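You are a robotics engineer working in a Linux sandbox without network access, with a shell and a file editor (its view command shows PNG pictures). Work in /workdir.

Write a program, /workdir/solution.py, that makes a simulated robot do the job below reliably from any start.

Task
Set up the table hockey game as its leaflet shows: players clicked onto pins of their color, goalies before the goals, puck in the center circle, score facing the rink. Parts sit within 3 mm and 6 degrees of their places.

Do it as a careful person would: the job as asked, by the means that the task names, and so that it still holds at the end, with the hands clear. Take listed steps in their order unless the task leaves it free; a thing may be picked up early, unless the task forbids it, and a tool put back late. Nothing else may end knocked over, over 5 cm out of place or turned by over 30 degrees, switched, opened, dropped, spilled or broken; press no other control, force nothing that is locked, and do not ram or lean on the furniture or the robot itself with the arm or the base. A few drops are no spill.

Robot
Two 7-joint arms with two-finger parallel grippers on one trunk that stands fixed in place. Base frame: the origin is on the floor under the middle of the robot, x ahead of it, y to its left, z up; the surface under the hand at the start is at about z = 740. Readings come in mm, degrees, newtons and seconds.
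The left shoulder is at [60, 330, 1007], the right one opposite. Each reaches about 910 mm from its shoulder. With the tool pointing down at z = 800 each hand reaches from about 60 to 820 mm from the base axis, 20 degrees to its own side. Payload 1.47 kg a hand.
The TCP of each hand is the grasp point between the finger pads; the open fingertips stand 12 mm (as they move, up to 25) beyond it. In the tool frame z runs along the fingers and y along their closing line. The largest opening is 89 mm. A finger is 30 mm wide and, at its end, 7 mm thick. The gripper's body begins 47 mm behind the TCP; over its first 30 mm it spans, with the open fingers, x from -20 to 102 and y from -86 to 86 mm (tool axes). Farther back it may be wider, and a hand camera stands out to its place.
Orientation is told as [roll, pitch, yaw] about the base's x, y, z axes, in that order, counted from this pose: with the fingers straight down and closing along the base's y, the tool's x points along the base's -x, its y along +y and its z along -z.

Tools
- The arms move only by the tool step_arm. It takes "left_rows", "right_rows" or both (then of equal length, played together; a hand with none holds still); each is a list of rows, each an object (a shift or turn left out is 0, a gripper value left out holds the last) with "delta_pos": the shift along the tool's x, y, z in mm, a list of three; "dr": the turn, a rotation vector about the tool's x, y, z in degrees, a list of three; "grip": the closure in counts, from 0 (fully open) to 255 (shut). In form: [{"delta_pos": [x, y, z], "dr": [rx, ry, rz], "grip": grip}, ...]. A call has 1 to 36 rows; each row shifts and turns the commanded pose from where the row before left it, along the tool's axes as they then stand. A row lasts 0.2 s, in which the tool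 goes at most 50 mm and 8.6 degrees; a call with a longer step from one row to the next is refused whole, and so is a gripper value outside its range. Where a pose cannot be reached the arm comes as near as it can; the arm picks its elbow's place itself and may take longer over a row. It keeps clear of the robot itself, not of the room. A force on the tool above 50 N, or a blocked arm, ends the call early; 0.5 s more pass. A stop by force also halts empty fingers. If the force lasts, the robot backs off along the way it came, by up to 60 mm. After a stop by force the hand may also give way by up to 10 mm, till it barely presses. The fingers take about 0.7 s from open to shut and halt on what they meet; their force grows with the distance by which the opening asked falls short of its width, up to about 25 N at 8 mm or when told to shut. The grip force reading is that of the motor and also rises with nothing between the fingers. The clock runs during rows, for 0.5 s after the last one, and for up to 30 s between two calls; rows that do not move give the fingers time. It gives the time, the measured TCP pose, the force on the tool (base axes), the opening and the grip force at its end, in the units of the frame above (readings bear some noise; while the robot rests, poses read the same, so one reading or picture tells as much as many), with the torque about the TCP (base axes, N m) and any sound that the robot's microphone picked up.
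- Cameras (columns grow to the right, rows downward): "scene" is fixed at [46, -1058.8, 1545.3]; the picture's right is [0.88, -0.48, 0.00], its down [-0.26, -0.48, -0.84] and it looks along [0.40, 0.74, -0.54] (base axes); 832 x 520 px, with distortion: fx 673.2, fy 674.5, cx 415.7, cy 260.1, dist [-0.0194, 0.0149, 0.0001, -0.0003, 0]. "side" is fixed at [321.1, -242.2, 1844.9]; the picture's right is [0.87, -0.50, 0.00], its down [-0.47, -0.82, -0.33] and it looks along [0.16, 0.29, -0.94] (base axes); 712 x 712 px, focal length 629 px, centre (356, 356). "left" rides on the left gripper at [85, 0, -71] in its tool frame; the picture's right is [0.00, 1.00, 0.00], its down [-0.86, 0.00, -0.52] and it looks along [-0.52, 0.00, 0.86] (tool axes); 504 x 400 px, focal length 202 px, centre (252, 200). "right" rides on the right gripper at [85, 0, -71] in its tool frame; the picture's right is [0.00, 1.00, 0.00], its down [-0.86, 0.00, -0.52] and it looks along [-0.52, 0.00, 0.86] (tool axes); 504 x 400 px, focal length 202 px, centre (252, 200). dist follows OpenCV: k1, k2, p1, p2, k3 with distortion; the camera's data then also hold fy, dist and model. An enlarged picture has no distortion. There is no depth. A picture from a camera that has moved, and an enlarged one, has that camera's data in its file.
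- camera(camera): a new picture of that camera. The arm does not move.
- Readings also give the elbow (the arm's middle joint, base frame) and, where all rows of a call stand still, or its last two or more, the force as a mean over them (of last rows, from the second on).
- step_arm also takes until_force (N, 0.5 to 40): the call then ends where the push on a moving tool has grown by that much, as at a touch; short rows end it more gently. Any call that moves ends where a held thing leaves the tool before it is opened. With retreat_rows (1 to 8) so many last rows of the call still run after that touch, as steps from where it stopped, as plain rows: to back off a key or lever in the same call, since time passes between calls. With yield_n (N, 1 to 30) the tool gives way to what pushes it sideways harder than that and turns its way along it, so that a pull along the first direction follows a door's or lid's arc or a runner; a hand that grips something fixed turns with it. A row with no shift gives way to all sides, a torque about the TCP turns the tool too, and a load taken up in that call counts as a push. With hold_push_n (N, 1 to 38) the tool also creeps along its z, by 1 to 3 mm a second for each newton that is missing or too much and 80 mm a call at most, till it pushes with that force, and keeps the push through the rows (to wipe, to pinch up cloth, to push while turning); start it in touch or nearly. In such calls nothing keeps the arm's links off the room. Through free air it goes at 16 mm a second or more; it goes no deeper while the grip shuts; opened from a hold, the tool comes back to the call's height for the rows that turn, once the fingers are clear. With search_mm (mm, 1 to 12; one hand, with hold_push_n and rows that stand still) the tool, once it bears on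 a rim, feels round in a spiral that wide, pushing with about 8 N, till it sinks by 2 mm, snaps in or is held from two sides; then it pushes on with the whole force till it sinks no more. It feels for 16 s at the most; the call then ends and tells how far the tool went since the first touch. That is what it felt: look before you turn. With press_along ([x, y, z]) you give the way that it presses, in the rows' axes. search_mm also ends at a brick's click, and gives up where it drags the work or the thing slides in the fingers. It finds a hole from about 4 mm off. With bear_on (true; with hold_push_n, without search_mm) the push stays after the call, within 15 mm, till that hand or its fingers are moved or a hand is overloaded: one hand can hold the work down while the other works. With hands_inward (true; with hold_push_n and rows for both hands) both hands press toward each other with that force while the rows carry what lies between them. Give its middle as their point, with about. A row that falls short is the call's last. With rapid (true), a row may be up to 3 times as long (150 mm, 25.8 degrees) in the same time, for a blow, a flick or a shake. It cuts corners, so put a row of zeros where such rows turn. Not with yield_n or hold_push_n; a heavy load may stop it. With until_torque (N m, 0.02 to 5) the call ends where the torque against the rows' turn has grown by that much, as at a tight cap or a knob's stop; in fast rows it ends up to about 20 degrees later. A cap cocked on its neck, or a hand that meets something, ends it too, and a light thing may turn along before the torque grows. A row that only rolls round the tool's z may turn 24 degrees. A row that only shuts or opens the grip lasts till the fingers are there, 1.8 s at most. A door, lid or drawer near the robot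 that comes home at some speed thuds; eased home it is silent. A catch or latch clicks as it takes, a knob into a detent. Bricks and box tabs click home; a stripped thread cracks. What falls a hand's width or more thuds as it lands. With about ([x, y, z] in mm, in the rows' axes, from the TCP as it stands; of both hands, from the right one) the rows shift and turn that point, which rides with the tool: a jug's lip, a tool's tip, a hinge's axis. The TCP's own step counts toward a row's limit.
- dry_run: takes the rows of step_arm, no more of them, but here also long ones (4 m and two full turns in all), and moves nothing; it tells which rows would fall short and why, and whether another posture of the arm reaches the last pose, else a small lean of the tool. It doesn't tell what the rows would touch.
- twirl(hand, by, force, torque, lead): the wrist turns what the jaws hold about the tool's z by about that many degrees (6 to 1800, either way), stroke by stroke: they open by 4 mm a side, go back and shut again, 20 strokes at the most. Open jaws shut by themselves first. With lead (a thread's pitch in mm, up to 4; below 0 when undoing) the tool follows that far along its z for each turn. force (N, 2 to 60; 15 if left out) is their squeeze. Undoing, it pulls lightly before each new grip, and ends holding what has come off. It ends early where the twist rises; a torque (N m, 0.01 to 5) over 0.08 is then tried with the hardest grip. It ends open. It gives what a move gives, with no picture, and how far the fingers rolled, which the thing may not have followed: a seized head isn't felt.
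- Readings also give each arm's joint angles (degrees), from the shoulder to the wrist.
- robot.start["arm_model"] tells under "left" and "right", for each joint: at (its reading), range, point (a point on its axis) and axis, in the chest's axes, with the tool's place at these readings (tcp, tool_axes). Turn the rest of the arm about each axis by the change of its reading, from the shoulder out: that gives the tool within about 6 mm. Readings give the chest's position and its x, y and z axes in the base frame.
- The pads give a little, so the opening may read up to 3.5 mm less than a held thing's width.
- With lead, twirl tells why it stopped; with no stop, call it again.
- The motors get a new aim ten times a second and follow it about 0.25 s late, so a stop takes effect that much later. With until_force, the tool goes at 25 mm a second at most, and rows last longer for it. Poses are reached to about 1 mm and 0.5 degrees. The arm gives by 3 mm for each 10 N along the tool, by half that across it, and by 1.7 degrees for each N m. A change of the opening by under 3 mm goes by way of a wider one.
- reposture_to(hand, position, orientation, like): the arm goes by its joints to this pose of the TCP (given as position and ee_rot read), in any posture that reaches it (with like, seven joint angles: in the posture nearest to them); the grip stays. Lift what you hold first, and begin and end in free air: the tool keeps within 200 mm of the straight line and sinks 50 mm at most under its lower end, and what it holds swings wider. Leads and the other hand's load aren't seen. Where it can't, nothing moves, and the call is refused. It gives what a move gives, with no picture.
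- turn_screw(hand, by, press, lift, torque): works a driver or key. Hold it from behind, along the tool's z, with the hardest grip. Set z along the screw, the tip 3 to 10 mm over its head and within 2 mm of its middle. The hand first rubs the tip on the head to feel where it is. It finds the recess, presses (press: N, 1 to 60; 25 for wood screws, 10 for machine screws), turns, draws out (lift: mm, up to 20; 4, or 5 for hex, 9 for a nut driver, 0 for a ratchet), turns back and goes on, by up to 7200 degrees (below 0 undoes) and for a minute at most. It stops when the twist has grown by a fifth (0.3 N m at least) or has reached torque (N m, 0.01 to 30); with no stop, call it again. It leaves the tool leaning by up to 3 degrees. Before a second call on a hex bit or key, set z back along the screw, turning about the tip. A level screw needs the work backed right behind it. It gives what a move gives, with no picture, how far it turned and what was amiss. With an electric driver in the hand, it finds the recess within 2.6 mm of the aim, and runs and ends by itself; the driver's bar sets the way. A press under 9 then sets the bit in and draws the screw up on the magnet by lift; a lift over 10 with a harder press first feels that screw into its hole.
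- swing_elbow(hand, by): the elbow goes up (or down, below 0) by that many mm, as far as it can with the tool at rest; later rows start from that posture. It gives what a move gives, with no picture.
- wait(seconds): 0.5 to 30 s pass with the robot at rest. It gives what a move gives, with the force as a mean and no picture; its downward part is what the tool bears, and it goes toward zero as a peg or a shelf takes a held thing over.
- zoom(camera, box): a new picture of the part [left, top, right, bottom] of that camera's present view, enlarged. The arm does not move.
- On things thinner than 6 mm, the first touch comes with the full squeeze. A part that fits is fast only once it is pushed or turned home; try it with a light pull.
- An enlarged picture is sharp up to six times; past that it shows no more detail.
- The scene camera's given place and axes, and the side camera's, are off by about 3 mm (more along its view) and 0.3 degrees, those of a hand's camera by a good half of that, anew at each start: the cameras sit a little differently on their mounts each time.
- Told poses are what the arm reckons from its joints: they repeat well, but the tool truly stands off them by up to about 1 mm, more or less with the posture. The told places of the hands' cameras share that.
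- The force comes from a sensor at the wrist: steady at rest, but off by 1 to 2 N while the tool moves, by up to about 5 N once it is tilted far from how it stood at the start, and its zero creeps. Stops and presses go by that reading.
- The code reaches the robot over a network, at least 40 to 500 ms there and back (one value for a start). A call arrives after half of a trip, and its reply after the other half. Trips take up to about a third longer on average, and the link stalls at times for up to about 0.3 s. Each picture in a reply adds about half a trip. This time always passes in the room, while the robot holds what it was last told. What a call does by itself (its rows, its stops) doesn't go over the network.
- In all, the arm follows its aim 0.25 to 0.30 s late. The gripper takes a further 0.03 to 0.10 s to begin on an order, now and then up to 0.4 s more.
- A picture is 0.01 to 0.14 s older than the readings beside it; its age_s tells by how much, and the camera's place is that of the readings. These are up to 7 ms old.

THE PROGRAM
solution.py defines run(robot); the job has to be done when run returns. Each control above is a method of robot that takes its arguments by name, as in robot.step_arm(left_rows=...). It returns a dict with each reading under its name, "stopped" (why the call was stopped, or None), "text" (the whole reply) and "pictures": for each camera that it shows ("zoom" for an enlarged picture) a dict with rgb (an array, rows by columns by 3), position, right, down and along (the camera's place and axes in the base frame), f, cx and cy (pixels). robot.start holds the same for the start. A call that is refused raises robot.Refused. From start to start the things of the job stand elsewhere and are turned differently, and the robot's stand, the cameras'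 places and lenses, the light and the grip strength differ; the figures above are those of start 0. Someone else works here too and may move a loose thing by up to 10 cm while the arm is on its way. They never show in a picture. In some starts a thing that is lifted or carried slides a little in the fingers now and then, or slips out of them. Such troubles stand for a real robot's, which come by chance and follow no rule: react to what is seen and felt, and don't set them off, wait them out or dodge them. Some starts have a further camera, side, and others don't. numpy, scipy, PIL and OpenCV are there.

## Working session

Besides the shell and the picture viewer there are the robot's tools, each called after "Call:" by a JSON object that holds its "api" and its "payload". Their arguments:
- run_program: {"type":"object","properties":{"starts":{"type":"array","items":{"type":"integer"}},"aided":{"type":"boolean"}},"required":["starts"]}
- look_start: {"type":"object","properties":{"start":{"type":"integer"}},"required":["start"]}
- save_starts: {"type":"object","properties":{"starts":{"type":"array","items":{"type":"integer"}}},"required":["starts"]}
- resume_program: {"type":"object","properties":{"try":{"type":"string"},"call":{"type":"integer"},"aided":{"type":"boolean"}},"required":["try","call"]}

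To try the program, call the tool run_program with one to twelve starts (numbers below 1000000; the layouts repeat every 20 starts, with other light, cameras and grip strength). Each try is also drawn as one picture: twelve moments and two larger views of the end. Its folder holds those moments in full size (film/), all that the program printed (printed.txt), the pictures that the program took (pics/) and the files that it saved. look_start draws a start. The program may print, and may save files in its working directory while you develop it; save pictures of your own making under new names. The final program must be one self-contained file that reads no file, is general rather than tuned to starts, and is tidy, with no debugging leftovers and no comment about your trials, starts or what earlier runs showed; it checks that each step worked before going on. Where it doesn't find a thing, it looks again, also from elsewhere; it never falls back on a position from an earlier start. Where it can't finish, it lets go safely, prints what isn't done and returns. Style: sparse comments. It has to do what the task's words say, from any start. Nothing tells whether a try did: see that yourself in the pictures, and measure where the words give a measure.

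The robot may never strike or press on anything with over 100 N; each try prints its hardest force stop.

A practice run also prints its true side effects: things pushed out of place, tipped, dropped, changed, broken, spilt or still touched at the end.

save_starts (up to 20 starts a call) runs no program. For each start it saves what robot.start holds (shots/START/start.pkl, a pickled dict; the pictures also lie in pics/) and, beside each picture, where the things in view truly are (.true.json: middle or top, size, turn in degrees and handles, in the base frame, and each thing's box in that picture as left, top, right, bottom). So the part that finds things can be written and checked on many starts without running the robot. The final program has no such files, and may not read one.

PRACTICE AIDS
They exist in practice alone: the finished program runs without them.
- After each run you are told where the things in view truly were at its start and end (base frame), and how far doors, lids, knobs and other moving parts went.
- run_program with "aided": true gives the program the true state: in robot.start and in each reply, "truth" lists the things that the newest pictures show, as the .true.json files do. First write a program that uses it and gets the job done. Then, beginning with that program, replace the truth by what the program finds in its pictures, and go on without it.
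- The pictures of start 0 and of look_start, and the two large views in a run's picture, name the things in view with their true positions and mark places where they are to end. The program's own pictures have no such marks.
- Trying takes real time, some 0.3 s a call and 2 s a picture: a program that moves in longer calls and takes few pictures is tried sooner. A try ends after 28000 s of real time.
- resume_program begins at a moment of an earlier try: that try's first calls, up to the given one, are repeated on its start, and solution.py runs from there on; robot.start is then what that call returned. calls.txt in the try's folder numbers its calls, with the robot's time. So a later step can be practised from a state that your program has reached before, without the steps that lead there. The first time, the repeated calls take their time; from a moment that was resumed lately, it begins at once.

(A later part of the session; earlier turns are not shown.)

```bash
cd /workdir; cat src/50_scene.py
```

```text
# ---------------------------------------------------------------- the things on the table

class Kind:
    """A sort of thing. It is sought on a grid of that cell through that many degrees, and counts as
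    seen from that score on; tries are the turns that look alike from above."""

    def __init__(self, name, solids, cell, turns, tries=(0,), mark=0.3):
        self.name, self.cell, self.turns, self.tries, self.mark = name, cell, turns, tries, mark
        self.solids, self.model = solids, Model(solids, 0.7 * cell)
        self.standing, self.lying = self, frame()
        self.cloud = self.model.cloud(1.6 * cell)
        low, high = self.cloud.min(0), self.cloud.max(0)
        self.middle, self.hull = (low + high) / 2, Model(box('none', low, high), 50)
        self.radius = norm(self.cloud[:, :2], axis=1).max()

    def resting(self, R):
        """Its pose when it is turned so and rests on the floor, centred over the origin."""
        return frame(-np.r_[R[:2] @ self.middle, (self.cloud @ R[2]).min()], R)


class Fallen(Kind):
    """A part that lies turned so. It is gripped about one of the holds, and tipped about y till that end is up."""

    def __init__(self, kind, lying, holds, mark=0.23):
        super().__init__(f'fallen {kind.name}', moved(kind.solids, lying), kind.cell, 360, (0, 180), mark)
        self.standing, self.lying, self.holds = kind, lying, holds
        self.rests = [self.resting(turn(Y * -90 * np.sign(x))) for x, _, _ in holds]


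RINK = Kind('rink', rink_solids(), 4, 360, (0, 180), 0.2)
RINK.cloud = RINK.cloud[RINK.cloud[:, 2] > FLOOR + 1]
LEAFLET = Kind('leaflet', rod('white', (0, 0, 0), (147, 0, 268), (1.5, 210), BOX), 7, 360, mark=0.6)
WALL = Kind('wall', box('none', (0, -900, 0), (10, 900, 600)), 12, 0)
GLASS = Kind('glass', disc('white', 0, 0, 0, 166, 47.5), 3, 0, mark=0.2)
POST_HOLDER = Kind('post holder', box('wood', (-49, -21.5, 0), (49, 21.5, 26)), 3, 180, mark=0.33)
SCREEN_HOLDER = Kind('screen holder', box('wood', (-70, -42.5, 0), (70, 42.5, 17)), 3, 180, mark=0.4)
GOAL = Kind('goal', goal_solids(), 2.5, 360, (0, 180), 0.25)
SKATER, GOALIE = ({team: Kind(f'{team} {role}', figure_solids(team, role == 'goalie'), 2.5, 360, range(0, 360, 24))
                   for team in TEAMS} for role in ('skater', 'goalie'))
PUCK = Kind('puck', disc('black', 0, 0, 0, 10, 10.6), 2, 0, mark=0.55)
SCREEN = Kind('end screen', screen_solids(), 2.5, 180, mark=0.2)
POST = Kind('post', post_solids(), 2, 0, mark=0.42)
BOARD = Kind('scoreboard', board_solids(), 3, 180, (0, -7, 7, 180, 173, 187), 0.6)
FIGURES = (*SKATER.values(), *GOALIE.values())
PARTS = (GOAL, *FIGURES, PUCK, SCREEN, POST, BOARD)
FALLEN = [Fallen(GOAL, frame((11, 0, 28.7), turn(Y * -106)), [(-8.2, 0, 23.2)]),
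          Fallen(GOAL, frame((-19, 0, 5.3), turn(Y * 95)), [(0.9, 0, 3.6)]),
          *(Fallen(kind, frame((-32, 0, 11), turn(Y * 90) @ turn(Z * roll)), [(9, 0, 11)])
            for kind, roll in product(FIGURES, (-90, -30, -150, 20, 160))),
          Fallen(POST, POST.resting(turn(Y * 90)), [(25, 0, 5), (-25, 0, 5)], POST.mark),
          *(Fallen(BOARD, BOARD.resting(turn(over)), [(27, 0, z), (-27, 0, z)], BOARD.mark)
            for over, z in ((X * 90, 16), (X * -90, 16), (Y * 180, 33))),
          *(Fallen(BOARD, BOARD.resting(turn(Y * 90) @ turn(Z * yaw)), [(10, 0, 87)], BOARD.mark) for yaw in (0, 180))]
BOARD_FORMS = [kind for kind in (BOARD, *FALLEN) if kind.standing is BOARD]
DOUBT = {LEAFLET: 7, GLASS: 5}  # extra room kept from things that are only roughly known
FRONT = 195  # where the robot's own stand ends
HIGH = TABLE + 310  # at this height the hand clears everything
STOCK = {LEAFLET: 2, SCREEN_HOLDER: 1, SCREEN: 2, POST_HOLDER: 1, POST: 2, GOAL: 2,
         **dict.fromkeys(SKATER.values(), 5), **dict.fromkeys(GOALIE.values(), 1), BOARD: 1, PUCK: 1, GLASS: 1}
LOOKALIKES = {SKATER[team]: (GOALIE[team],) for team in TEAMS}
HELD_BY = {POST: POST_HOLDER, SCREEN: SCREEN_HOLDER}
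LETTERING = {'yellow': grid(np.r_[-39:-18:2, 19:40:2], [-11], np.arange(5, 31, 2)).reshape(-1, 3),
             'purple': grid(np.arange(-47, -10, 2), [-11], np.arange(32, 41, 2)).reshape(-1, 3)}
SUNK = {POST: 21, SCREEN: 12}
SEATS = {POST: [(-28, 0, 5), (28, 0, 5)], SCREEN: [(0, -25, 5), (0, 25, 5)]}


class Thing:
    def __init__(self, kind, pose):
        self.kind, self.pose, self.place = kind, pose, None

    def middle(self):
        return apply(self.pose, self.kind.middle)

    def cloud(self):
        return apply(self.pose, self.kind.cloud)

    def gap(self, other):
        return cKDTree(other.cloud()).query(self.cloud(), distance_upper_bound=200)[0].min()

    def stands_at(self, pose, slack=0):
        """Whether a measured pose is its own; only the puck has nothing to guide it."""
        miss = offset(pose, self.pose)
        return norm(miss[:2]) < slack + (1.7 if self.kind is PUCK else 4) and abs(miss[5]) < 4

    def best_views(self, views):
        """The nearest views that show it."""
        cloud = self.cloud()[::11]
        shares = {view: view.sees(cloud).mean() for view in views}
        return sorted((v for v in views if shares[v] > 0.1),
                      key=lambda v: norm(v.eye - self.middle()) / shares[v])[:4 + int(self.kind.radius / 25)]


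def recognise(kinds, guess, views, others=(), turns=None):
    """The kind and pose near a guess that agree best with the views: score, thing."""
    views, found = Thing(kinds[0], guess).best_views(views), [(0, 0, None)]
    for kind in kinds if views else ():
        tries = [match(kind.model, [guess @ upright(0, 0, 0, yaw)], views, kind.cell, kind.cell)
                 for yaw in turns or kind.tries]
        for _, pose in sorted(tries, key=lambda t: -t[0])[:3]:
            pose, share = fit(kind.model, pose, views, (3, 3, 0.1, 0, 0, 10 * bool(kind.turns)),
                              np.array([1.5, 0.7, 0.35]) * kind.cell, others)
            score, evidence = agreement(kind.model, pose, views, others)
            found.append((evidence + 1e3, min(score, share + 0.1), Thing(kind, pose)))
    return max(found, key=lambda f: f[0])[1:]


class Scene:
    def __init__(self, rink):
        self.rink = Thing(RINK, rink)
        self.things = [self.rink]
        self.ground = list(apply(rink, list(product((-210, 210), (-125, 125), [0]))))

    def all(self, *kinds):
        return [thing for thing in self.things if thing.kind in kinds]

    def lacking(self, *kinds):
        return [kind for kind in kinds if sum(thing.kind.standing is kind for thing in self.things) < STOCK[kind]]

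    def on_table(self, points):
        """Whether the points lie within the area where things have been seen to stand."""
        return (Delaunay(np.array(self.ground)[:, :2]).find_simplex(points[:, :2]) >= 0).all()

    def blockers(self, thing, but=None, within=30):
        """The things that may hide a part of it."""
        return [(other.kind.model, other.pose) for other in self.things
                if other not in (thing, but) and other.kind not in (GLASS, WALL) and other.gap(thing) < within]

    def guesses(self, kind, views, centre, radius):
        if kind in HELD_BY:
            return [holder.pose @ frame(seat) for holder in self.all(HELD_BY[kind]) for seat in SEATS[kind]]
        radius += 0.8 * kind.radius * (kind in (LEAFLET, GLASS))
        return seek(kind.model, TABLE, views, centre, radius, kind.turns, kind.cell)

    def strays(self, kind, views, centre, radius):
        """Scores and things of a kind that may have fallen over, on to the ice or beside their holder."""
        for form, floor in product((kind, *(f for f in FALLEN if f.standing is kind)), (0, FLOOR)):
            if kind in PARTS and kind is not SCREEN and (floor or form is not kind or kind in HELD_BY):
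                where = (self.rink.pose[:3, 3], 180) if floor else (centre, radius)
                guesses = seek(form.model, TABLE + floor, views, *where, form.turns, form.cell)
                for guess in islice(filter(self.vacant(form), guesses), 2 if form.turns else 12):
                    yield recognise((form,), guess, views, self.blockers(Thing(form, guess)))

    def vacant(self, kind):
        """A test of whether such a thing could stand at a pose, among the things that are known."""
        others = [t for t in self.things if HELD_BY.get(kind) is not t.kind and HELD_BY.get(t.kind) is not kind]
        taken = cKDTree(np.concatenate([t.cloud()[:, :2] for t in others]))
        wall = min([t.pose[0, 3] for t in self.all(WALL)], default=np.inf)

        def test(pose):
            thing = Thing(kind, pose)
            within = (abs(apply(inv(self.rink.pose), thing.middle())[:2]) < (210, 125)).all()
            return (FRONT < thing.middle()[0] < wall and within == (pose[2, 3] > TABLE + FLOOR - 4)
                    and np.mean(taken.query(thing.cloud()[::7, :2])[0] < 6) < 0.3)
        return test

    def find(self, views, centre, radius, astray=False):
        """Adds the things that are still lacking and show in the views."""
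        def surplus(found):
            return found[0] - found[1].kind.mark if found[1] else -1

        def take(found, least):
            thing = found[1]
            if surplus(found) > least and self.lacking(thing.kind.standing) and self.vacant(thing.kind)(thing.pose):
                self.things.append(thing)
                self.ground += [thing.middle()] * (thing.kind not in DOUBT and not astray)
                return True
        for kind in filter(self.lacking, STOCK):
            kinds, doubtful, vacant = (kind, *LOOKALIKES.get(kind, ())), [], self.vacant(kind)
            for guess in self.guesses(kind, views, centre, radius):
                if vacant(guess):
                    found = recognise(self.lacking(*kinds), guess, views, self.blockers(Thing(kind, guess)))
                    if take(found, 0.15):
                        vacant = self.vacant(kind)
                    else:
                        doubtful.append(found)
                if len(doubtful) > 10 or not self.lacking(*kinds):
                    break
            if astray and self.lacking(kind):
                doubtful += self.strays(kind, views, centre, radius)
            for found in sorted(doubtful, key=surplus, reverse=True):
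                take(found, 0)
            if self.all(LEAFLET) and not self.all(WALL):
                # nothing is seen behind the leaflet's stand, so that counts as a wall
                self.things.append(Thing(WALL, upright(max(t.pose[0, 3] for t in self.all(LEAFLET)) + 200, 0, TABLE)))
        for board in self.all(*BOARD_FORMS):
            self.read_score(board, views)

    def read_score(self, board, views):
        """Turns the scoreboard's pose round or over if the views show its lettering better that way."""
        def shown(pose):
            total = 0
            for (paint, spots), view in product(LETTERING.items(), views):
                spots = apply(pose, spots)
                facing = unit(spots.mean(0) - view.eye) @ pose[:3, 1] - 0.15
                if facing > 0 and (seen := view.unhidden(spots, others)).any():
                    total += facing * np.mean(seen * (sample(view.map(paint), view.project(spots)) - 0.15))
            return total
        others, now = self.blockers(board, within=150), board.pose @ board.kind.lying
        poses = [now @ frame(BOARD.middle, turn(180 * axis)) @ frame(-BOARD.middle) for axis in (0 * X, X, Y, Z)]
        best = max(poses, key=lambda pose: shown(pose) - 0.01 * (pose is not poses[0]) - 0.03 * (lean(pose) > 135))
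        if best is not poses[0]:
            board.kind = max(BOARD_FORMS, key=lambda form: form.lying[2, :3] @ best[2, :3])
            board.pose, board.place = best @ inv(board.kind.lying), None

    def refresh(self, views, centre, radius):
        """Corrects or drops the things about a point as the views show them, and seeks what lacks."""
        covered = self.all(POST) if any(board.place for board in self.all(BOARD)) else []
        for thing in self.all(*PARTS, *FALLEN, *HELD_BY.values()):
            if thing in covered:
                continue
            if norm((thing.middle() - centre)[:2]) < radius and any(v.sees(thing.cloud()).mean() > 0.8 for v in views):
                score, seen = recognise((thing.kind,), thing.pose, views, self.blockers(thing), (0,))
                if score < (0.3 if thing.place else 0.8) * thing.kind.mark:
                    self.things.remove(thing)
                elif not thing.place or (thing.kind not in FIGURES and not thing.stands_at(seen.pose, 1.3)):
                    thing.pose, thing.place = seen.pose, None
        self.find(views, centre, radius, astray=True)
```

```bash
cd /workdir; cat src/60_plan.py src/25_models.py
```

```text
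# ---------------------------------------------------------------- grips and plans

class Grip:
    """A way to hold a part, with the fingertips that deep past a point of it.

    The tool may come rolled to one side; the flat sides of the part then square up to the pads.
    """

    def __init__(self, cloud, point, depth, spin, pitch, cost, roll=0, firm=True):
        def centred(tool):
            corner = apply(tool, list(product((-15.5, 15.5), (-roll * 3.5, roll * 3.5), [depth])))[:, 2].min()
            tool = shifted(tool, Z * max(2 - corner, 0))
            x, y, z = apply(inv(tool), cloud).T
            y = y[(abs(x) < 15) & (z < depth)]
            return tool @ frame((0, (y.min() + y.max()) / 2, depth - finger_tip(np.ptp(y)))), np.ptp(y)
        tool = tool_pose(point, spin, pitch)
        self.pose, self.width = centred(tool)
        self.entry, self.span = centred(tool @ frame(R=turn(X * roll)))
        self.cost, self.firm = cost + max(pitch / 10, -pitch / 7) + abs(roll) / 2, firm


@cache
def grips(kind):
    """The grips of a part, best first. Only firm ones can press it home or stand it up."""
    cloud, around = kind.model.cloud(1.5), range(0, 360, 30)
    pitches, rolls = (0, -10, 10, -20, 20, -30, 30), (0, -5, 5, -10, 10)
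    if kind in FIGURES:
        cloud = cloud[abs(cloud[:, 0]) < 13.6]  # the pads bear on the elbows
        found = [Grip(cloud, (0, -1, 41), 10 if kind in GOALIE.values() else 16, spin + off, pitch, abs(off) / 8)
                 for spin, off, pitch in product((90, 270), (0, -15, 15, -30, 30), pitches)]
        found += [Grip(cloud, (0, 0, 59), 5, spin, pitch, 5, firm=False) for spin, pitch in product(around, pitches)]
    elif kind is GOAL:
        found = [Grip(cloud, (x, 0, 25), 11, spin, pitch, abs(x) / 5, roll)
                 for x, spin, pitch, roll in product((0, -6, 6, -11), (0, 180), (*pitches, -5, 5, -15, 15), rolls)]
    elif kind is BOARD:
        found = [Grip(cloud, (x, 0, 33), 14, spin, pitch, abs(x) / 15, roll)
                 for x, spin, pitch, roll in product((0, -20, 20, -40, 40), (0, 180), pitches, rolls)]
    elif kind is SCREEN:
        found = [Grip(cloud, (0, 0, 54), 11, spin, pitch, 0) for spin, pitch in product((0, 180), pitches)]
    elif kind is POST:
        found = [Grip(cloud, (0, 0, 80), 13, spin, pitch, 0) for spin, pitch in product(around, pitches)]
    elif kind is PUCK:
        found = [Grip(cloud, turn(Z * spin) @ (x, 0, 6), 4, spin, pitch, abs(pitch) / 5 + abs(x) / 2)
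                 for x, spin, pitch in product((0, -5, 5), around, pitches[:5])]
    else:
        found = [Grip(cloud, hold, 12, spin, pitch, 0)
                 for hold, spin, pitch in product(kind.holds, (0, 180), (*pitches, -35, -40, 45, 50, 55))]
        if kind.standing in FIGURES:
            found += [Grip(cloud, (0, y, 11), 8, spin, pitch, 6, firm=False)
                      for y, spin, pitch in product((0, -8, 8), (90, 270), pitches)]
            found += [Grip(cloud, (-26, 0, 11), 8, spin, pitch, 7, firm=False)
                      for spin, pitch in product(around, pitches)]
    return sorted(found, key=lambda grip: grip.cost)


class Place:
    """Where a part is set down, that deep over pins or into a hole; the leaflet's places are final."""

    def __init__(self, kind, pose, depth=0, final=False):
        self.kind, self.pose, self.depth, self.final = kind, pose, depth, final

    def poses(self):
        turns = range(0, 360, 30) if not self.kind.turns else (0, 180) if self.kind is SCREEN else (0,)
        return [self.pose @ upright(0, 0, 0, yaw) for yaw in turns]


def leaflet_steps(rink):
    def place(kind, depth, *where):
        return Place(kind, rink @ upright(*where), depth, True)
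    ends = (-1, 1)
    return [[place(GOAL, 8, s * GOAL_LINE, 0, FLOOR, 90 + 90 * s) for s in ends],
            *([place((SKATER if i else GOALIE)[team], 8, s * x, y, FLOOR) for i, (x, y) in enumerate(PINS)]
              for team, s in TEAMS.items()),
            [place(PUCK, 0, 0, 0, FLOOR)],
            [place(SCREEN, 14, s * SLOT, 0, BOARDS - 14, 90) for s in ends],
            [place(POST, 20, s * HOLE[0], HOLE[1], BOARDS - 20) for s in ends],
            [place(BOARD, 16, 0, HOLE[1], BOARDS + 64)]]


Move = namedtuple('Move', 'cost arm grip thing place target openings', defaults=[None] * 6)
NO_MOVE = Move(np.inf)


@cache
def hand(opening):
    return Model(hand_solids(opening), 50)


class Room:
    """The free space among the things, but for some that are to be moved."""

    def __init__(self, scene, *but):
        things = [thing for thing in scene.things if thing not in but]
        self.points = np.concatenate([thing.cloud() for thing in things])
        self.doubt = np.concatenate([np.full(len(t.kind.cloud), DOUBT.get(t.kind, 0)) for t in things])
        self.tree = cKDTree(self.points)

    def clearance(self, body, pose):
        centres, radii = apply(pose, body.centre), norm(body.axes, axis=(1, 2)) + 25
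        near = np.unique(np.concatenate(self.tree.query_ball_point(centres, radii))).astype(int)
        return np.min(body.distance(apply(inv(pose), self.points[near])) - self.doubt[near], initial=25)

    def opening(self, tool, width, gaps):
        """The opening that leaves most room on both sides of the fingers: that room, the opening."""
        best = -np.inf, None
        for gap in gaps:
            if gap > best[0]:
                opening = round(min(width + 2 * gap, 88))
                best = max(best, (min(gap, self.clearance(hand(opening), tool)), opening))
        return best

    def route(self, arm, goal, body):
        """The lowest way to a pose that keeps the body clear, or else the clearest."""
        def lack(A, B, need):
            d = offset(A, B)
            poses = arm.between(A, B, np.linspace(0, 1, 2 + int(norm(d[:3]) / 15 + norm(d[3:]) / 5)))
            return max(max(need - self.clearance(body, T), -arm.slack(T) - 3) for T in poses)
        start, ways = arm.aim, []
        needs = [min(self.clearance(body, T) - 1, 14) for T in (start, goal)]
        low = max(start[2, 3], goal[2, 3])
        for height in np.arange(low, max(low, HIGH) + 31, 15):
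            up, over = arm.at_height(start, height), arm.at_height(goal, height)
            worst = max(lack(start, up, needs[0]), lack(up, over, 14), lack(over, goal, needs[1]))
            ways.append((worst, [up, over, goal]))
            if worst <= 0:
                break
        return min(ways, key=lambda way: way[0])[1]


class Planner:
    """Plans the moves of one part, with a margin round the hand and as if some other things were gone."""

    def __init__(self, scene, arms, margin, thing, *gone):
        self.scene, self.arms, self.margin, self.thing = scene, arms, margin, thing
        self.room, self.known = Room(scene, thing, *gone), {}

    def access(self, arm, tool, width, taking):
        """The cost of having the tool at a pose, and the opening to come or to leave with."""
        key = arm, taking, round(width), np.round(tool, 2).tobytes()
            slack, room, opening = min(arm.slack(tool), arm.slack(shifted(tool, Z * 45))), -np.inf, None
            if slack > 0 and hand(round(width)).lowest(tool) > TABLE:
                room, opening = self.room.opening(tool, width, (8, 5, 3) if taking else (5, 3.5, 2))
            spare = room - self.margin * (1 if taking else 0.5)
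            cost = 3 * ramp(-slack, -25, 0) + 6 * ramp(-spare, -4 if taking else -2, 0) ** 2
            cost += 8 * ramp(-arm.posture(tool)[0][5], -24, -12)  # a nearly straight wrist may flip
            cost += sum(4 * math.exp(-(norm(offset(tool, T)) / 25) ** 2) for T in arm.failures)
            self.known[key] = cost if spare >= 0 else np.inf, opening

    def direct(self, place, start=None, limit=np.inf):
        """The best single move of the part to a place."""
        best, targets = Move(limit), place.poses()
        start = self.thing.pose if start is None else start
        for grip, arm in product(grips(self.thing.kind), self.arms) if place.kind is self.thing.kind else ():
            if grip.cost < best.cost and (grip.firm or not place.final and lean(place.pose) < 45):
                take, wide = self.access(arm, start @ grip.entry, grip.span, True)
                for target in targets:
                    if grip.cost + take < best.cost:
                        put, narrow = self.access(arm, target @ grip.pose, grip.width, False)
                        cost = grip.cost + take + put + 0.2 * (arm is not self.arms[0])
                        if cost < best.cost:
                            best = Move(cost, arm, grip, self.thing, place, target, (wide, narrow))
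        return best if best.arm else NO_MOVE

    def spots(self, ice=True, rest=frame()):
        """Free spots for setting the part down, roomy and central ones first; each with its possible turns."""
        kind, rink, taken = self.thing.kind, self.scene.rink.pose, [self.thing.pose]
        corners = np.array(list(product(*zip(kind.cloud.min(0), kind.cloud.max(0)))))

        def free(pose):
            x, y, _ = abs(apply(inv(rink), apply(pose, corners)).T)
            if pose[2, 3] - rest[2, 3] > TABLE + 1:
                held_up = ice and x.max() < 192 and y.max() < 107
            else:
                held_up = self.scene.on_table(apply(pose, corners))
            return held_up and self.room.clearance(kind.hull, pose) > 6

        def merit(pose):
            return norm((pose - rink)[:2, 3]) / 15 - min(self.room.tree.query(apply(pose, Z * 15))[0], kind.radius + 30)
        poses = [rink @ upright(x, y, FLOOR * (abs(x) < 210 and abs(y) < 125))
                 for x, y in product(range(-352, 353, 22), range(-220, 221, 22))]
        for pose in sorted(poses, key=merit) if kind not in HELD_BY else ():
            if len(taken) < 12 and all(norm((pose - other)[:2, 3]) > 60 for other in taken):
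                turns = [pose @ upright(0, 0, 0, yaw) @ shifted(rest, -apply(rest, kind.middle) * (1, 1, 0))
                         for yaw in range(0, 360 if kind.turns else 1, 30)]
                if stops := [Place(kind, T) for T in turns if free(T)]:
                    taken.append(pose)
                    yield stops

    def detour(self, places, limit=np.inf):
        """The first of two moves that set the part down on the way, for another grip or the other hand."""
        best = Move(limit - 4)
        for stops in self.spots():
            for stop in stops:
                first = self.direct(stop, limit=best.cost)
                for place in places if first.arm else ():
                    cost = first.cost + self.direct(place, stop.pose, best.cost - first.cost).cost
                    if cost < best.cost:
                        best = first._replace(cost=cost)
            if best.arm:
                return best._replace(cost=best.cost + 4)
        return NO_MOVE

    def ways_out(self, arm):
        """Moves that set the part down as it is held: on a free spot, or where it came from."""
        origin = Place(self.thing.kind, self.thing.pose, SUNK.get(self.thing.kind, 0))
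        for stops in chain(islice(self.spots(), 4), [[origin]]):
            options = [(*self.access(arm, stop.pose @ inv(arm.held), arm.opening + 3, False), stop) for stop in stops]
            cost, opening, stop = min(options, key=lambda option: option[0])
            if cost < np.inf:
                yield Move(cost, arm, None, self.thing, stop, stop.pose, (None, opening))

    def any_move(self, places):
        return min((self.direct(place) for place in places), key=cost_of).arm or self.detour(places).arm


def cost_of(move):
    return move.cost


def next_move(scene, arms, things, places):
    """The move to make next, with less room round the hand only if need be; arms[0] is the one at work."""
    for margin, choose in product((2, 0), (easiest_move, making_way)):
        move = choose(partial(Planner, scene, arms, margin), scene, things, places)
        if move.arm:
            return move
    return NO_MOVE


def righting_move(scene, arms, thing):
    """A move toward standing a fallen part on a free spot."""
    planner = Planner(scene, arms, 0, thing)
    places = [place for rest in thing.kind.rests for stops in islice(planner.spots(False, rest), 4) for place in stops]
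    return next_move(scene, arms, [thing], places)


def easiest_move(plan, scene, things, places):
    """Shares the places out among the parts and gives the easiest of these moves."""
    planners = [plan(thing) for thing in things]
    moves = [[planner.direct(place) for place in places] for planner in planners]
    pairs = zip(*linear_sum_assignment([[min(move.cost, 30) for move in row] for row in moves]))
    best = min((moves[i][j] for i, j in pairs), key=cost_of)
    for planner in planners if best.cost > 8 else ():
        best = min(best, planner.detour(places, best.cost), key=cost_of)
    return best


def making_way(plan, scene, things, places):
    """A move of another part that frees one of these: on to an open place of its kind, or aside."""
    for thing, other in product(things, scene.things):
        if other.place and other.kind is thing.kind and plan(thing, other).any_move([other.place]):
            move = min(map(plan(other).direct, places), key=cost_of)
            if move.arm:
                return move
    loose = [thing for thing in scene.all(*PARTS) if not thing.place]
    for thing in things:
        for other in sorted(loose, key=thing.gap)[1:5]:
            if plan(thing, other).any_move(places):
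                planner = plan(other)
                for stops in planner.spots(ice=False):
                    move = min(map(planner.direct, stops), key=cost_of)
                    if move.arm and norm((move.target - thing.pose)[:2, 3]) > 110 + other.kind.radius:
                        return move
    return NO_MOVE
FLOOR, BOARDS = 16.0, 40.0
PINS = [(126, 0), (92, 58), (92, -58), (43, 0), (-34, 74), (-34, -74)]  # orange; purple is mirrored
TEAMS = {'purple': -1, 'orange': 1}
GOAL_LINE, SLOT, HOLE = 155, 201.4, (40, 116)


def rink_solids():
    solids = []
    for team, s in TEAMS.items():
        solids += box('wood', (-210, s * 107, 0), (210, s * 125, BOARDS))
        solids += box('wood', (s * 192, -125, 0), (s * 210, 125, BOARDS))
        solids += box('blue', (s * 64 - 0.65, -107, FLOOR), (s * 64 + 0.65, 107, FLOOR + 0.05))
        solids += box('red', (-0.75, s * 25, FLOOR), (0.75, s * 107, FLOOR + 0.05))
        solids += box('red', (s * GOAL_LINE - 0.3, -95, FLOOR), (s * GOAL_LINE + 0.3, 95, FLOOR + 0.05))
        solids += box('black', (s * SLOT - 2.1, -55.2, BOARDS), (s * SLOT + 2.1, 55.2, BOARDS + 0.05))
        solids += disc('black', s * HOLE[0], HOLE[1], BOARDS, BOARDS + 0.05, 5.2)
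        for x, y in PINS:
            solids += disc(team, s * x, y, FLOOR, FLOOR + 0.05, 8.9) + disc('none', s * x, y, FLOOR, FLOOR + 8, 1.5)
        for t in (-1, 1):
            solids += disc('none', s * GOAL_LINE, t * 30, FLOOR, FLOOR + 8, 1.5)
            solids += rod('none', (s * 162, t * 115, 20), (s * 200, t * 77, 20), (19.9, 8), BOX)
    return solids + box('none', (-192, -107, 0), (192, 107, FLOOR)) + disc('blue', 0, 0, FLOOR, FLOOR + 0.05, 3.8)


def figure_solids(team, goalie):
    trim = 'white' if team == 'orange' else 'green'
    solids = (disc(team, 0, 0, 0, 11.6, 10.6) + ball(team, (0, 0, 40.7), (8.7, 6.9, 9.9))
              + ball('wood', (0, -0.8, 54.9), 6.2) + ball(team, (0, 0.1, 58.6), (7.1, 7.1, 5))
              + ball('white', (0, -6.9, 53), 2.65) + disc(trim, 0, 0, 33.5, 33.8, (8.25, 6.5))
              + limb(team, [(8.45, 0.4, 45.6), (10.5, -2, 38.2), (3.1, -7.7, 33.2)], 3)
              + limb(team, [(-8.45, 0.4, 45.6), (-10.5, -2, 38.2), (-2.9, -7.8, 39.2)], 3)
              + rod('wood', (-3.8, -8.8, 41.2), (8.2, -14.6, 3.3), (0.85, 1.15), BOX)
              + rod('wood', (8.2, -14.6, 3.3), (16.3, -15.6, 2.8), (0.5, 1.3), BOX))
    for s, ankle in ((1, (5.9, 3.3, 12.5)), (-1, (-6.1, -2.8, 13))):
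        solids += ball('wood', (s * 6.1, 0.2, 62.6), (2.25, 1.5, 2.5))
        if goalie:
            solids += ball('white', (s * 12.4, -5.8, 35.6), (4.2, 3.5, 5))
            solids += box('white', (s * 1.1, -6, 12.5), (s * 9.5, 4, 31))
        else:
            solids += limb('black', [(s * 4.35, 1.6, 31.3), (s * 4.85, -1.75, 23.9)], 3.7)
            solids += limb(trim, [(s * 4.85, -1.75, 23.9), ankle], 2.55)
    return solids


def goal_solids():
    half = [(0, 30, 5), (0, 30, 31), (0, 28.65, 34.15), (0, 25.5, 35.5)]
    solids = limb('red', half + [(x, -y, z) for x, y, z in half[::-1]], 2.7)
    solids += box('red', (-29, -31.5, 0), (-26, 31.5, 3))
    for y in (-30, 30):
        solids += disc('red', 0, y, 0, 11, 4.7) + box('red', (-29, y - 1.5, 0), (0, y + 1.5, 3))
    for y in (-30, -10, 10, 30):
        solids += rod('none', (-3, y, 35), (-16, y, 31), 0.2) + rod('none', (-16, y, 31), (-28, y, 3), 0.2)
    return solids


def board_solids():
    return box('slate', (-60, -11, 0), (60, 11, 46)) + sum(
        (rod('yellow', (x, -11, 17.6), (x, -11.1, 17.6), (8.9, 12.1)) for x in (-29, 29)), [])


def screen_solids():
    return box('blue', (-55, -3, 60), (55, 3, 66)) + box('steel', (-54, -2, 0), (54, 2, 60))


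def post_solids(paint='steel'):
    return disc(paint, 0, 0, 0, 99.7, 5) + disc('white', 0, 0, 99.7, 100, 5)


def finger_tip(opening):
    """How far the fingertips stand beyond the TCP."""
    return math.sqrt(55 ** 2 - (opening / 2 - 8.9) ** 2) - 30


def hand_solids(opening):
    y, tip = opening / 2, finger_tip(opening)
    solids = (box('none', (-22, -53, -50), (22, 53, -90)) + box('none', (-38, -53, -90), (38, 53, -150))
              + box('none', (-57, -30, -85), (0, 30, -125)) + box('none', (-52, -52, -150), (52, 52, -300))
              + box('none', (75, -13, -72), (111, 13, -103)) + box('none', (30, -13, -95), (90, 13, -130)))
    for s in (-1, 1):
        solids += box('none', (-15.5, s * y, tip), (15.5, s * (y + 7), tip - 50))
        solids += box('none', (-11, s * y, tip - 10), (11, s * (y + 14), tip - 50))
        solids += rod('none', (0, s * (y + 12), tip - 44), (0, s * (0.7 * y + 45), tip - 77), (17, 9), BOX)
        solids += box('none', (-12, s * 40, tip - 72), (12, s * (0.7 * y + 53), tip - 95))
    return solids
```

```bash
cd /workdir; cat src/30_view.py src/40_arm.py
```

```text
# ---------------------------------------------------------------- pictures

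# hue, its tolerance, and the saturation range, in the plane of log(R/G) and log(B/G)
PAINTS = {'orange': (-50, 20, 0.8, 9), 'wood': (-57, 18, 0.3, 0.95), 'purple': (50, 26, 0.33, 9),
          'red': (-3, 18, 0.5, 9), 'blue': (128, 26, 0.3, 9), 'green': (-103, 16, 0.55, 9),
          'yellow': (-88, 14, 0.45, 9)}
GREYS = {'white': 2.6, 'steel': 2.6, 'black': -2.6, 'slate': -5.2}  # the contrast of a doubled brightness
REVERSED = {'steel': 1, 'slate': 0.5}  # how much an edge counts that steps the other way
LENS = frame((85, 0, -71.35), np.c_[(0, 1, 0), (-0.8558, 0, -0.5173), (-0.5173, 0, 0.8558)])


def ramp(value, low, high):
    return np.clip((value - low) / (high - low), 0, 1)


def sample(image, uv):
    """Bilinear values of an image at any array of pixel places."""
    flat = np.zeros((-(-uv[..., 0].size // 512) * 512 or 512, 2), np.float32)
    flat[:uv[..., 0].size] = uv.reshape(-1, 2)
    out = cv2.remap(image, flat.reshape(-1, 512, 2), None, cv2.INTER_LINEAR, borderMode=cv2.BORDER_REPLICATE)
    return out.reshape(len(flat), -1)[:uv[..., 0].size].reshape(uv.shape[:-1] + image.shape[2:])


class Camera:
    """What has been learnt about a hand camera: the error of its mount, and its colour cast."""

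    def __init__(self):
        self.mount = np.zeros(6)
        self.tint = np.zeros(2)


class View:
    def __init__(self, picture, camera, tool, hand):
        self.rgb = picture['rgb']
        self.told = frame(picture['position'], np.c_[picture['right'], picture['down'], picture['along']])
        self.f, self.middle = picture['f'], np.array([picture['cx'], picture['cy']]) - 0.5
        self.camera, self.tool, self.hand = camera, tool, hand
        self.clear = None
        self.align()

    def align(self):
        self.pose = self.told @ nudged(np.eye(4), self.camera.mount)
        self.eye = self.pose[:3, 3]

    def project(self, points):
        local = (points - self.eye) @ self.pose[:3, :3]
        return self.middle + self.f * local[..., :2] / np.maximum(local[..., 2:], 1e-3)

    def rays(self, uv):
        return unit(np.concatenate([(uv - self.middle) / self.f, np.ones_like(uv[..., :1])], -1) @ self.pose[:3, :3].T)

    def inside(self, uv, border=2):
        return ((uv > border) & (uv < np.array(self.rgb.shape[1::-1]) - 1 - border)).all(-1)

    def sees(self, points):
        """Whether points lie in the picture and clear of the hand."""
        uv = self.project(points)
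        if self.clear is None:
            rays = self.rays(grid(np.arange(4, 504, 8.0), np.arange(4, 400, 8.0)).reshape(-1, 2))
            hit = self.hand.cast(apply(inv(self.tool), self.eye), rays @ self.tool[:3, :3])[1]
            self.clear = cv2.erode(np.float32(hit < 0).reshape(63, 50).T, None)
        return self.inside(uv) & (sample(self.clear, (uv - 4) / 8) > 0.5)

    def unhidden(self, points, others):
        """Whether points lie in the picture with neither the hand nor the other bodies before them."""
        keep = self.inside(self.project(points))
        for body, pose in [*others, (self.hand, self.tool)]:
            eye, local = apply(inv(pose), self.eye), apply(inv(pose), points[keep])
            keep[keep] = body.cast(eye, unit(local - eye))[0] > norm(local - eye, axis=1) - 1
        return keep

    def chroma(self):
        r, g, b = np.log(cv2.GaussianBlur(np.float32(self.rgb), (0, 0), 0.8) + 3).transpose(2, 0, 1)
        return r - g - np.float32(self.camera.tint[0]), b - g - np.float32(self.camera.tint[1])

    @lru_cache(45)
    def map(self, paint):
        """An image that is higher by about 1 on that paint than beside it."""
        if paint in GREYS:
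            grey = np.float32((np.minimum if paint == 'white' else np.maximum).reduce(cv2.split(self.rgb)))
            return np.log2(cv2.GaussianBlur(grey, (0, 0), 0.6) + 4) * GREYS[paint]
        strength, angle = cv2.cartToPolar(*self.chroma(), angleInDegrees=True)
        if paint == 'colourless':
            return -2.5 * strength
        hue, spread, low, high = PAINTS[paint]
        found = np.exp(-0.5 * np.square(np.square(wrap(angle - hue) / spread)))
        return found * ramp(strength, 0.65 * low, 1.2 * low) * ramp(-strength, -1.2 * high, -0.85 * high)

    def contrast(self, paints, inner, outer):
        """How well each pair of pixel places shows its paint ending between them (-1 to 1)."""
        result = np.zeros(inner.shape[:-1], np.float32)
        for paint in set(paints):
            k = paints == paint
            step = sample(self.map(paint), inner[k]) - sample(self.map(paint), outer[k])
            result[k] = np.clip(np.maximum(step, -step * REVERSED.get(paint, -1)), -1, 1)
        return result

    def outline(self, model, pose, others=()):
        """The model's visible outline: points in its own frame, pixel places, normals, pixels per mm, paints."""
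        point, normal, paint = model.outline(apply(inv(pose), self.eye))
        world = apply(pose, point)
        uv = self.project(world)
        keep = paint != 'none'
        keep[keep] = self.unhidden(world[keep], others)
        across = self.project(apply(pose, point[keep] + normal[keep])) - uv[keep]
        # the picture is not square to off-axis rays, so the normal is taken from the projected tangent
        tangent = np.cross(normal[keep] @ pose[:3, :3].T, unit(world[keep] - self.eye))
        normal = unit((self.project(world[keep] + tangent) - uv[keep])[:, ::-1] * (1, -1))
        scale = (normal * across).sum(1, keepdims=True)
        return point[keep], uv[keep], normal * np.sign(scale), abs(scale[:, 0]), paint[keep]

    def edges(self, model, pose, reach, others=()):
        """Seeks the true edge within reach mm of each outline point."""
        point, uv, normal, scale, paint = self.outline(model, pose, others)
        if not len(point):
            return None
        span = np.maximum(reach * scale, 2.0)[:, None]
        steps = np.linspace(-1, 1, 25) * span

        def at(shift):
            return uv[:, None] + (steps + shift)[..., None] * normal[:, None]
        side = np.clip(0.45 * scale, 1.2, 3.0)[:, None]
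        slope = norm(np.subtract(*sample(np.float32(self.rgb), np.array([at(0.8), at(-0.8)]))), axis=-1)
        fits = np.maximum(self.contrast(paint, at(-side), at(side)), 0) * self.inside(at(0))
        merit = fits * slope * np.exp(-0.9 * (steps / span) ** 2)
        rows, best = np.arange(len(point)), merit.argmax(1)
        near = np.clip(best[:, None] + (-1, 0, 1), 0, 24)
        bump = (fits * slope)[rows[:, None], near] ** 2 + 1e-9
        found = (steps[rows[:, None], near] * bump).sum(1) / bump.sum(1)
        weight = fits[rows, best] * ramp(slope[rows, best], 1.5, 6) * (best > 0) * (best < 24)
        return point, uv + found[:, None] * normal, normal / scale[:, None], weight


def solve(misses, weights, start, prior, tolerance):
    """Robust least squares about zero with prior deviations; misses(x) is in mm."""
    x = start.copy()
    for _ in range(3):
        r = misses(x)
        J = np.stack([(misses(x + 0.01 * e) - r) / 0.01 for e in np.eye(len(x))], 1)
        w = weights / (1 + (r / tolerance) ** 2) ** 2
        x -= np.linalg.solve(J.T @ (J * w[:, None]) + np.diag(prior ** -2.0), J.T @ (w * r) + x / prior ** 2)
    return x


def fit(model, pose, views, prior, reaches=(3, 1.5, 0.8), others=(), pivot=None):
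    """Fits a pose to the edges in the views. The prior's six deviations are in the pivot's frame.

    Returns the pose and the share of the outline that was found in place.
    """
    pivot = frame(pose[:3, 3]) if pivot is None else pivot
    rest, prior = inv(pivot) @ pose, np.array(prior, float) + 1e-3
    x = np.zeros(6)

    def placed(x):
        return pivot @ nudged(np.eye(4), x) @ rest

    def misses(x):
        T = placed(x)
        return np.concatenate([((v.project(apply(T, p)) - uv) * n).sum(1) for v, (p, uv, n, _) in seen])
    for reach in reaches:
        seen = [(v, e) for v in views if (e := v.edges(model, placed(x), reach, others))]
        if not seen:
            return pose, 0.0
        weights = np.concatenate([e[3] for _, e in seen])
        x = solve(misses, weights * 600 * len(seen) / max(len(weights), 60), x, prior, 0.6 * reach)
    return placed(x), float(np.mean(weights * (abs(misses(x)) < max(0.7, 0.6 * reaches[-1]))))


def match(model, poses, views, radius=0, step=1, others=()):
    """The best of some poses, each tried at level shifts up to radius. Returns its score and the pose."""
    ticks = np.arange(-radius, radius + 0.01, step)
    shifts = grid(ticks, ticks, [0.0]).reshape(-1, 3)
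    best = -1.0, poses[0]
    for pose in poses:
        total, count = np.zeros(len(shifts)), 0
        for view in views:
            point, _, normal, scale, paint = view.outline(model, pose, others)
            if len(point):
                uv = view.project(apply(pose, point)[:, None] + shifts)
                out = (normal * np.maximum(max(0.7 * step, 1) * scale, 1.2)[:, None])[:, None]
                total += view.contrast(paint, uv - out, uv + out).sum(0)
                count += len(point)
        score = total / max(count, 0.06 * len(model.owner))
        if score.max() > best[0]:
            best = float(score.max()), shifted(pose, shifts[score.argmax()])
    return best


def agreement(model, pose, views, others=()):
    """How well the views show the outline (up to 1), and the sum of the evidence for it."""
    sums = np.zeros((2, 2))
    for view in views:
        _, uv, normal, scale, paint = view.outline(model, pose, others)
        out = normal * np.maximum(scale, 1.2)[:, None]
        weights = np.sqrt(balance(normal)) * [paint == paint, paint == model.paint[0]]
        sums += [weights @ view.contrast(paint, uv - out, uv + out), weights.sum(1)]
    whole, main = sums[0] / np.maximum(sums[1], (6, 2))
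    return min(whole, 1.5 * main), sums[0, 0] - 0.25 * sums[1, 0]


def balance(normals):
    """Weights that let the short sides of an outline count like the long ones."""
    return 1 / ((normals[:, :2] @ normals[:, :2].T > 0.8).sum(1) + 1)


def edge_plan(views, cells, paint, top, bottom):
    """For each cell of a level grid and each of twelve headings: how well the views show a wall of
    that paint facing that way, and whether they look there. From behind its top shows, else its foot."""
    def facing(x, y):
        return np.cos(headings) * np.float32(x) + np.sin(headings) * np.float32(y)
    headings = np.radians(np.arange(0, 360, 30, np.float32))[:, None, None]
    total, weight = sums = np.zeros((2, 12) + cells.shape[:2], np.float32)
    for view in views:
        rough = view.inside(view.project(cells[::8, ::8] + Z * bottom), -40)
        if not rough.any():
            continue
        part = tuple(slice(max(8 * k.min() - 8, 0), 8 * k.max() + 8) for k in np.nonzero(rough))
        behind = facing(*(cells[part] - view.eye).transpose(2, 0, 1)[:2]) > 0
        for height, side in ((top, behind), (bottom, ~behind)):
            spots = cells[part] + Z * height
            fall = facing(*np.gradient(-2 * sample(view.map(paint), view.project(spots))))
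            trust = side * np.float32(view.sees(spots) * unit(spots - view.eye)[..., 2] ** 4)
            total[:, part[0], part[1]] += trust * fall.clip(-1, 1, out=fall)
            weight[:, part[0], part[1]] += trust
    sums /= weight + 0.03
    return sums


def seek(model, height, views, centre, radius, turns, cell):
    """Sweeps a model's outline over a level square at a height; gives the poses of the peaks, best first."""
    point, normal, paint = model.outline(Z * 9000)
    shares = np.cumsum(balance(normal) * (paint != 'none'))
    probes = np.searchsorted(shares, (np.arange(72) + 0.5) / 72 * shares[-1])
    point, normal, paint = point[probes], normal[probes], paint[probes]
    depth, hit = model.cast(Z * -9000, unit(point - 0.3 * normal + Z * 9000))
    foot = np.where((hit >= 0) & (model.paint[hit] == paint), depth - 9000, point[:, 2])
    rise = max(4 * cell, np.ptp(point[:, 2]) / 12)
    walls = list(zip(paint, *(height + np.round(z / rise) * rise for z in (point[:, 2], foot))))
    size = norm(point[:, :2], axis=1).max()
    pad, half = int(size / cell) + 2, int(radius / cell)
    ticks = np.arange(-half - pad, half + pad + 1) * cell
    cells = grid(centre[0] + ticks, centre[1] + ticks, [0.0])[:, :, 0]
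    yaws = np.linspace(0, turns, 1 + int(math.radians(turns) * size / cell / 2), endpoint=False)
    span = 2 * half + 1
    sums = np.zeros((len(yaws), 2, span, span), np.float32)
    for wall in sorted(set(walls)):
        plan = edge_plan(views, cells, *wall)
        for total, yaw in zip(sums, yaws):
            for k in (k for k in range(len(walls)) if walls[k] == wall):
                i, j = np.round(turn(Z * yaw) @ point[k] / cell)[:2].astype(int) + pad
                total += plan[:, round((heading(normal[k]) + yaw) / 30) % 12, i:i + span, j:j + span]
    for total, weight in sums:
        total /= 0.8 * weight + 0.2 * len(walls)
    best = sums[:, 0].max(0)
    peaks = np.argwhere((best == ndimage.maximum_filter(best, int(24 / cell) | 1)) & (best > 0.05))
    return [upright(*cells[i + pad, j + pad, :2], height, yaws[sums[:, 0, i, j].argmax()])
            for i, j in sorted(peaks, key=lambda p: -best[tuple(p)])]
# ---------------------------------------------------------------- arms

DOWN = np.diag([-1.0, 1.0, -1.0])
SIDES = {'left': 1, 'right': -1}


def tool_pose(position, yaw, pitch=0.0):
    return frame(position, turn(Z * yaw) @ turn(Y * pitch) @ DOWN)


def swing_and_twist(T):
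    axis = np.cross(Z, -T[:3, 2])
    swing = unit(axis) * math.degrees(math.atan2(norm(axis), -T[2, 2]))
    return swing, heading((turn(-swing) @ T[:3, :3] @ DOWN)[:, 0])


def cross(a, b):
    return np.array([a[1] * b[2] - a[2] * b[1], a[2] * b[0] - a[0] * b[2], a[0] * b[1] - a[1] * b[0]])


class Arm:
    def __init__(self, robot, side):
        self.robot, self.side, self.sign = robot, side, SIDES[side]
        self.shoulder = np.array([60, 330 * self.sign, 1007.0])
        self.camera = Camera()
        self.read(robot.start)
        self.aim, self.clicked, self.failures = self.pose, False, []
        self.load = self.held = None  # the part in the hand, and its pose in the tool's frame
        self.home = tool_pose((210, 590 * self.sign, 1080), -120 * self.sign)

    def read(self, reply):
        def value(name):
            return reply[f'{self.side}_{name}']
        turned = Rotation.from_euler('xyz', value('ee_rot'), degrees=True).as_matrix()
        self.pose = frame(value('position'), turned @ DOWN)
        self.joints, self.opening = np.array(value('joint angles')), value('grip_width')
        self.force = np.array(value('contact_force'))
        return reply

    def posture(self, T):
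        """The joint angles with the elbow straight up, and the wrist's distance from the shoulder."""
        upper, fore = 297.67, 351.16
        z = T[:3, 2]
        flange = T[:3, 3] - self.shoulder - 246.8 * z
        out = flange * (1, 1, 0)
        out = unit(out - z * (out @ z))
        for _ in range(6):
            wrist = flange - 76 * out
            span, azimuth = math.hypot(*wrist), math.atan2(wrist[1], wrist[0])
            bend = math.acos(max(-1, min(1, (span ** 2 - upper ** 2 - fore ** 2) / (2 * upper * fore))))
            j2 = (math.atan2(math.hypot(*wrist[:2]), wrist[2]) - 0.1773
                  - math.atan2(fore * math.sin(bend), upper + fore * math.cos(bend)))
            j4 = bend + 0.3998
            level = np.array([math.cos(azimuth), math.sin(azimuth), 0])
            forearm, across = level * math.sin(j2 + j4) + Z * math.cos(j2 + j4), cross(Z, level)
            hinge = unit(cross(forearm, z))
            hinge *= math.copysign(1, hinge @ across)
            out = unit(out + cross(z, hinge))
        j5 = math.atan2(cross(across, hinge) @ forearm, across @ hinge)
        j6 = math.atan2(cross(forearm, z) @ hinge, forearm @ z)
        j7 = math.atan2(cross(out, T[:3, 0]) @ z, out @ T[:3, 0])
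        s = -self.sign
        return np.degrees([s * azimuth, j2, 0, j4, s * j5, j6, s * j7]), span

    def slack(self, T):
        """How far inside the arm's reach a pose lies; below 0 it is outside."""
        joints, span = self.posture(T)
        other = norm((apply(T, [(0, 0, 0), (0, 0, -250)]) - self.shoulder * (1, -1, 1))[:, :2], axis=1).min()
        return min(642 - span, span - 140, other - 270,
                   3 * min(65 - abs(joints[4]), joints[5] - 10, 165 - abs(joints[6])))

    def at_height(self, T, z):
        """The pose at another height, drawn toward the shoulder as far as the reach demands."""
        T = shifted(T, Z * (z - T[2, 3]))
        while self.posture(T)[1] > 640 and norm((self.shoulder - T[:3, 3])[:2]) > 100:
            T = shifted(T, 4 * unit((self.shoulder - T[:3, 3]) * (1, 1, 0)))
        return T

    def bearing(self, T):
        return heading(T[:3, 3] - self.shoulder)

    def between(self, A, B, shares):
        """Poses on the straight way from A to B, turning the way round that the last joint allows."""
        (swing_a, twist_a), (swing_b, twist_b) = swing_and_twist(A), swing_and_twist(B)
        roll = self.bearing(B) - self.bearing(A) + self.sign * (self.posture(B)[0][6] - self.posture(A)[0][6])
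        roll += wrap(twist_b - twist_a - roll)
        return [frame(A[:3, 3] + s * (B - A)[:3, 3], turn(swing_a + s * (swing_b - swing_a))
                      @ turn(Z * (twist_a + s * roll)) @ DOWN) for s in shares]

    def rows(self, poses, speed):
        rows, last = [], self.aim
        for pose in poses:
            probe = [last] + self.between(last, pose, np.arange(1, 9) / 8)
            need = 8 * max(max(norm(d[:3]) / speed, norm(d[3:]) / 42) for d in map(offset, probe, probe[1:]))
            count = math.ceil(need * 5 * 1.3 + 0.01)
            t = np.arange(1, count + 1) / count
            for T in self.between(last, pose, 0.4 * t + 0.6 * t * t * (3 - 2 * t)):
                step = inv(last) @ T
                rows.append({'delta_pos': step[:3, 3].tolist(), 'dr': turn_of(step[:3, :3]).tolist()})
                last = T
        return rows

    def play(self, rows, **options):
        reply = self.read(self.robot.step_arm(**{f'{self.side}_rows': rows}, **options))
        for sound in re.findall(r'snap|click|pop', ' '.join(re.findall(r'heard:.*', reply['text']))):
            self.clicked = sound != 'pop'
        if reply['stopped'] or 'hold_push_n' in options or 'commanded pose' in reply['text']:
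            self.aim = self.pose
        return not reply['stopped']

    def move(self, *poses, speed=240, opening=None, **options):
        """Goes through the poses; tells whether the last was reached."""
        for way in (poses, poses[-1:]):
            rows = self.rows(way, speed)
            if opening is not None:
                rows[0]['grip'] = self.counts(opening)
            if not all(self.play(rows[i:i + 36], **options) for i in range(0, len(rows), 36)):
                return False
            miss = offset(self.pose, way[-1]) * ('until_force' not in options)
            self.aim = nudged(way[-1], miss * (0.5 if norm(miss) < 2 else 1))
            if norm(miss) < 3:
                return True
        return False

    def press(self, lowest, force, speed=18, aside=0):
        """Goes down, at most to that height, till the push has grown by the force; gives the height reached."""
        if self.move(shifted(self.aim, aside + Z * (lowest - self.aim[2, 3])), speed=speed, until_force=force):
            self.move(shifted(self.aim, Z * (self.pose - self.aim)[2, 3]), speed=40)
        return self.pose[2, 3]

    def note_slide(self, by):
        """The part has been felt to hang that much lower in the fingers."""
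        self.held = inv(self.pose) @ shifted(self.pose @ self.held, -Z * by)

    @staticmethod
    def counts(opening):
        return int(np.interp(opening, [0, 8, 18.9, 36.7, 54.1, 72.1, 88.7], [255, 230, 200, 150, 100, 50, 0]))

    def grip(self, opening):
        self.play([{'grip': self.counts(opening)}])

    def drift(self):
        """How far the wrist's joints have wandered from where the plans expect them."""
        return abs(self.joints - self.posture(self.pose)[0])[[4, 6]].max()

    def repose(self, T):
        angles = Rotation.from_matrix(T[:3, :3] @ DOWN).as_euler('xyz', degrees=True)
        with suppress(self.robot.Refused):
            self.read(self.robot.reposture_to(hand=self.side, position=T[:3, 3].tolist(), orientation=angles.tolist(),
                                              like=self.posture(T)[0].tolist()))
        self.aim = self.pose

    def zoom(self, corners):
        picture = self.robot.zoom(camera=self.side, box=[round(c) for c in corners])['pictures']['zoom']
        return View(picture, self.camera, self.pose, Model(hand_solids(self.opening), 50))

    def look(self, points, margin=0, most=3):
        """A picture enlarged about some points in the room, with a margin in mm."""
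        size, local = np.array([504, 400]), apply(inv(self.pose @ LENS), points)
        depth = np.maximum(local[:, 2:], 20)
        low = size / 2 + 201.5 * np.min((local[:, :2] - margin) / depth, 0)
        high = size / 2 + 201.5 * np.max((local[:, :2] + margin) / depth, 0)
        half = size / 2 * np.clip(max((high - low) / size), 1 / most, 1)
        middle = np.clip((low + high) / 2, half, size - half)
        return self.zoom([*(middle - half), *(middle + half)])
```

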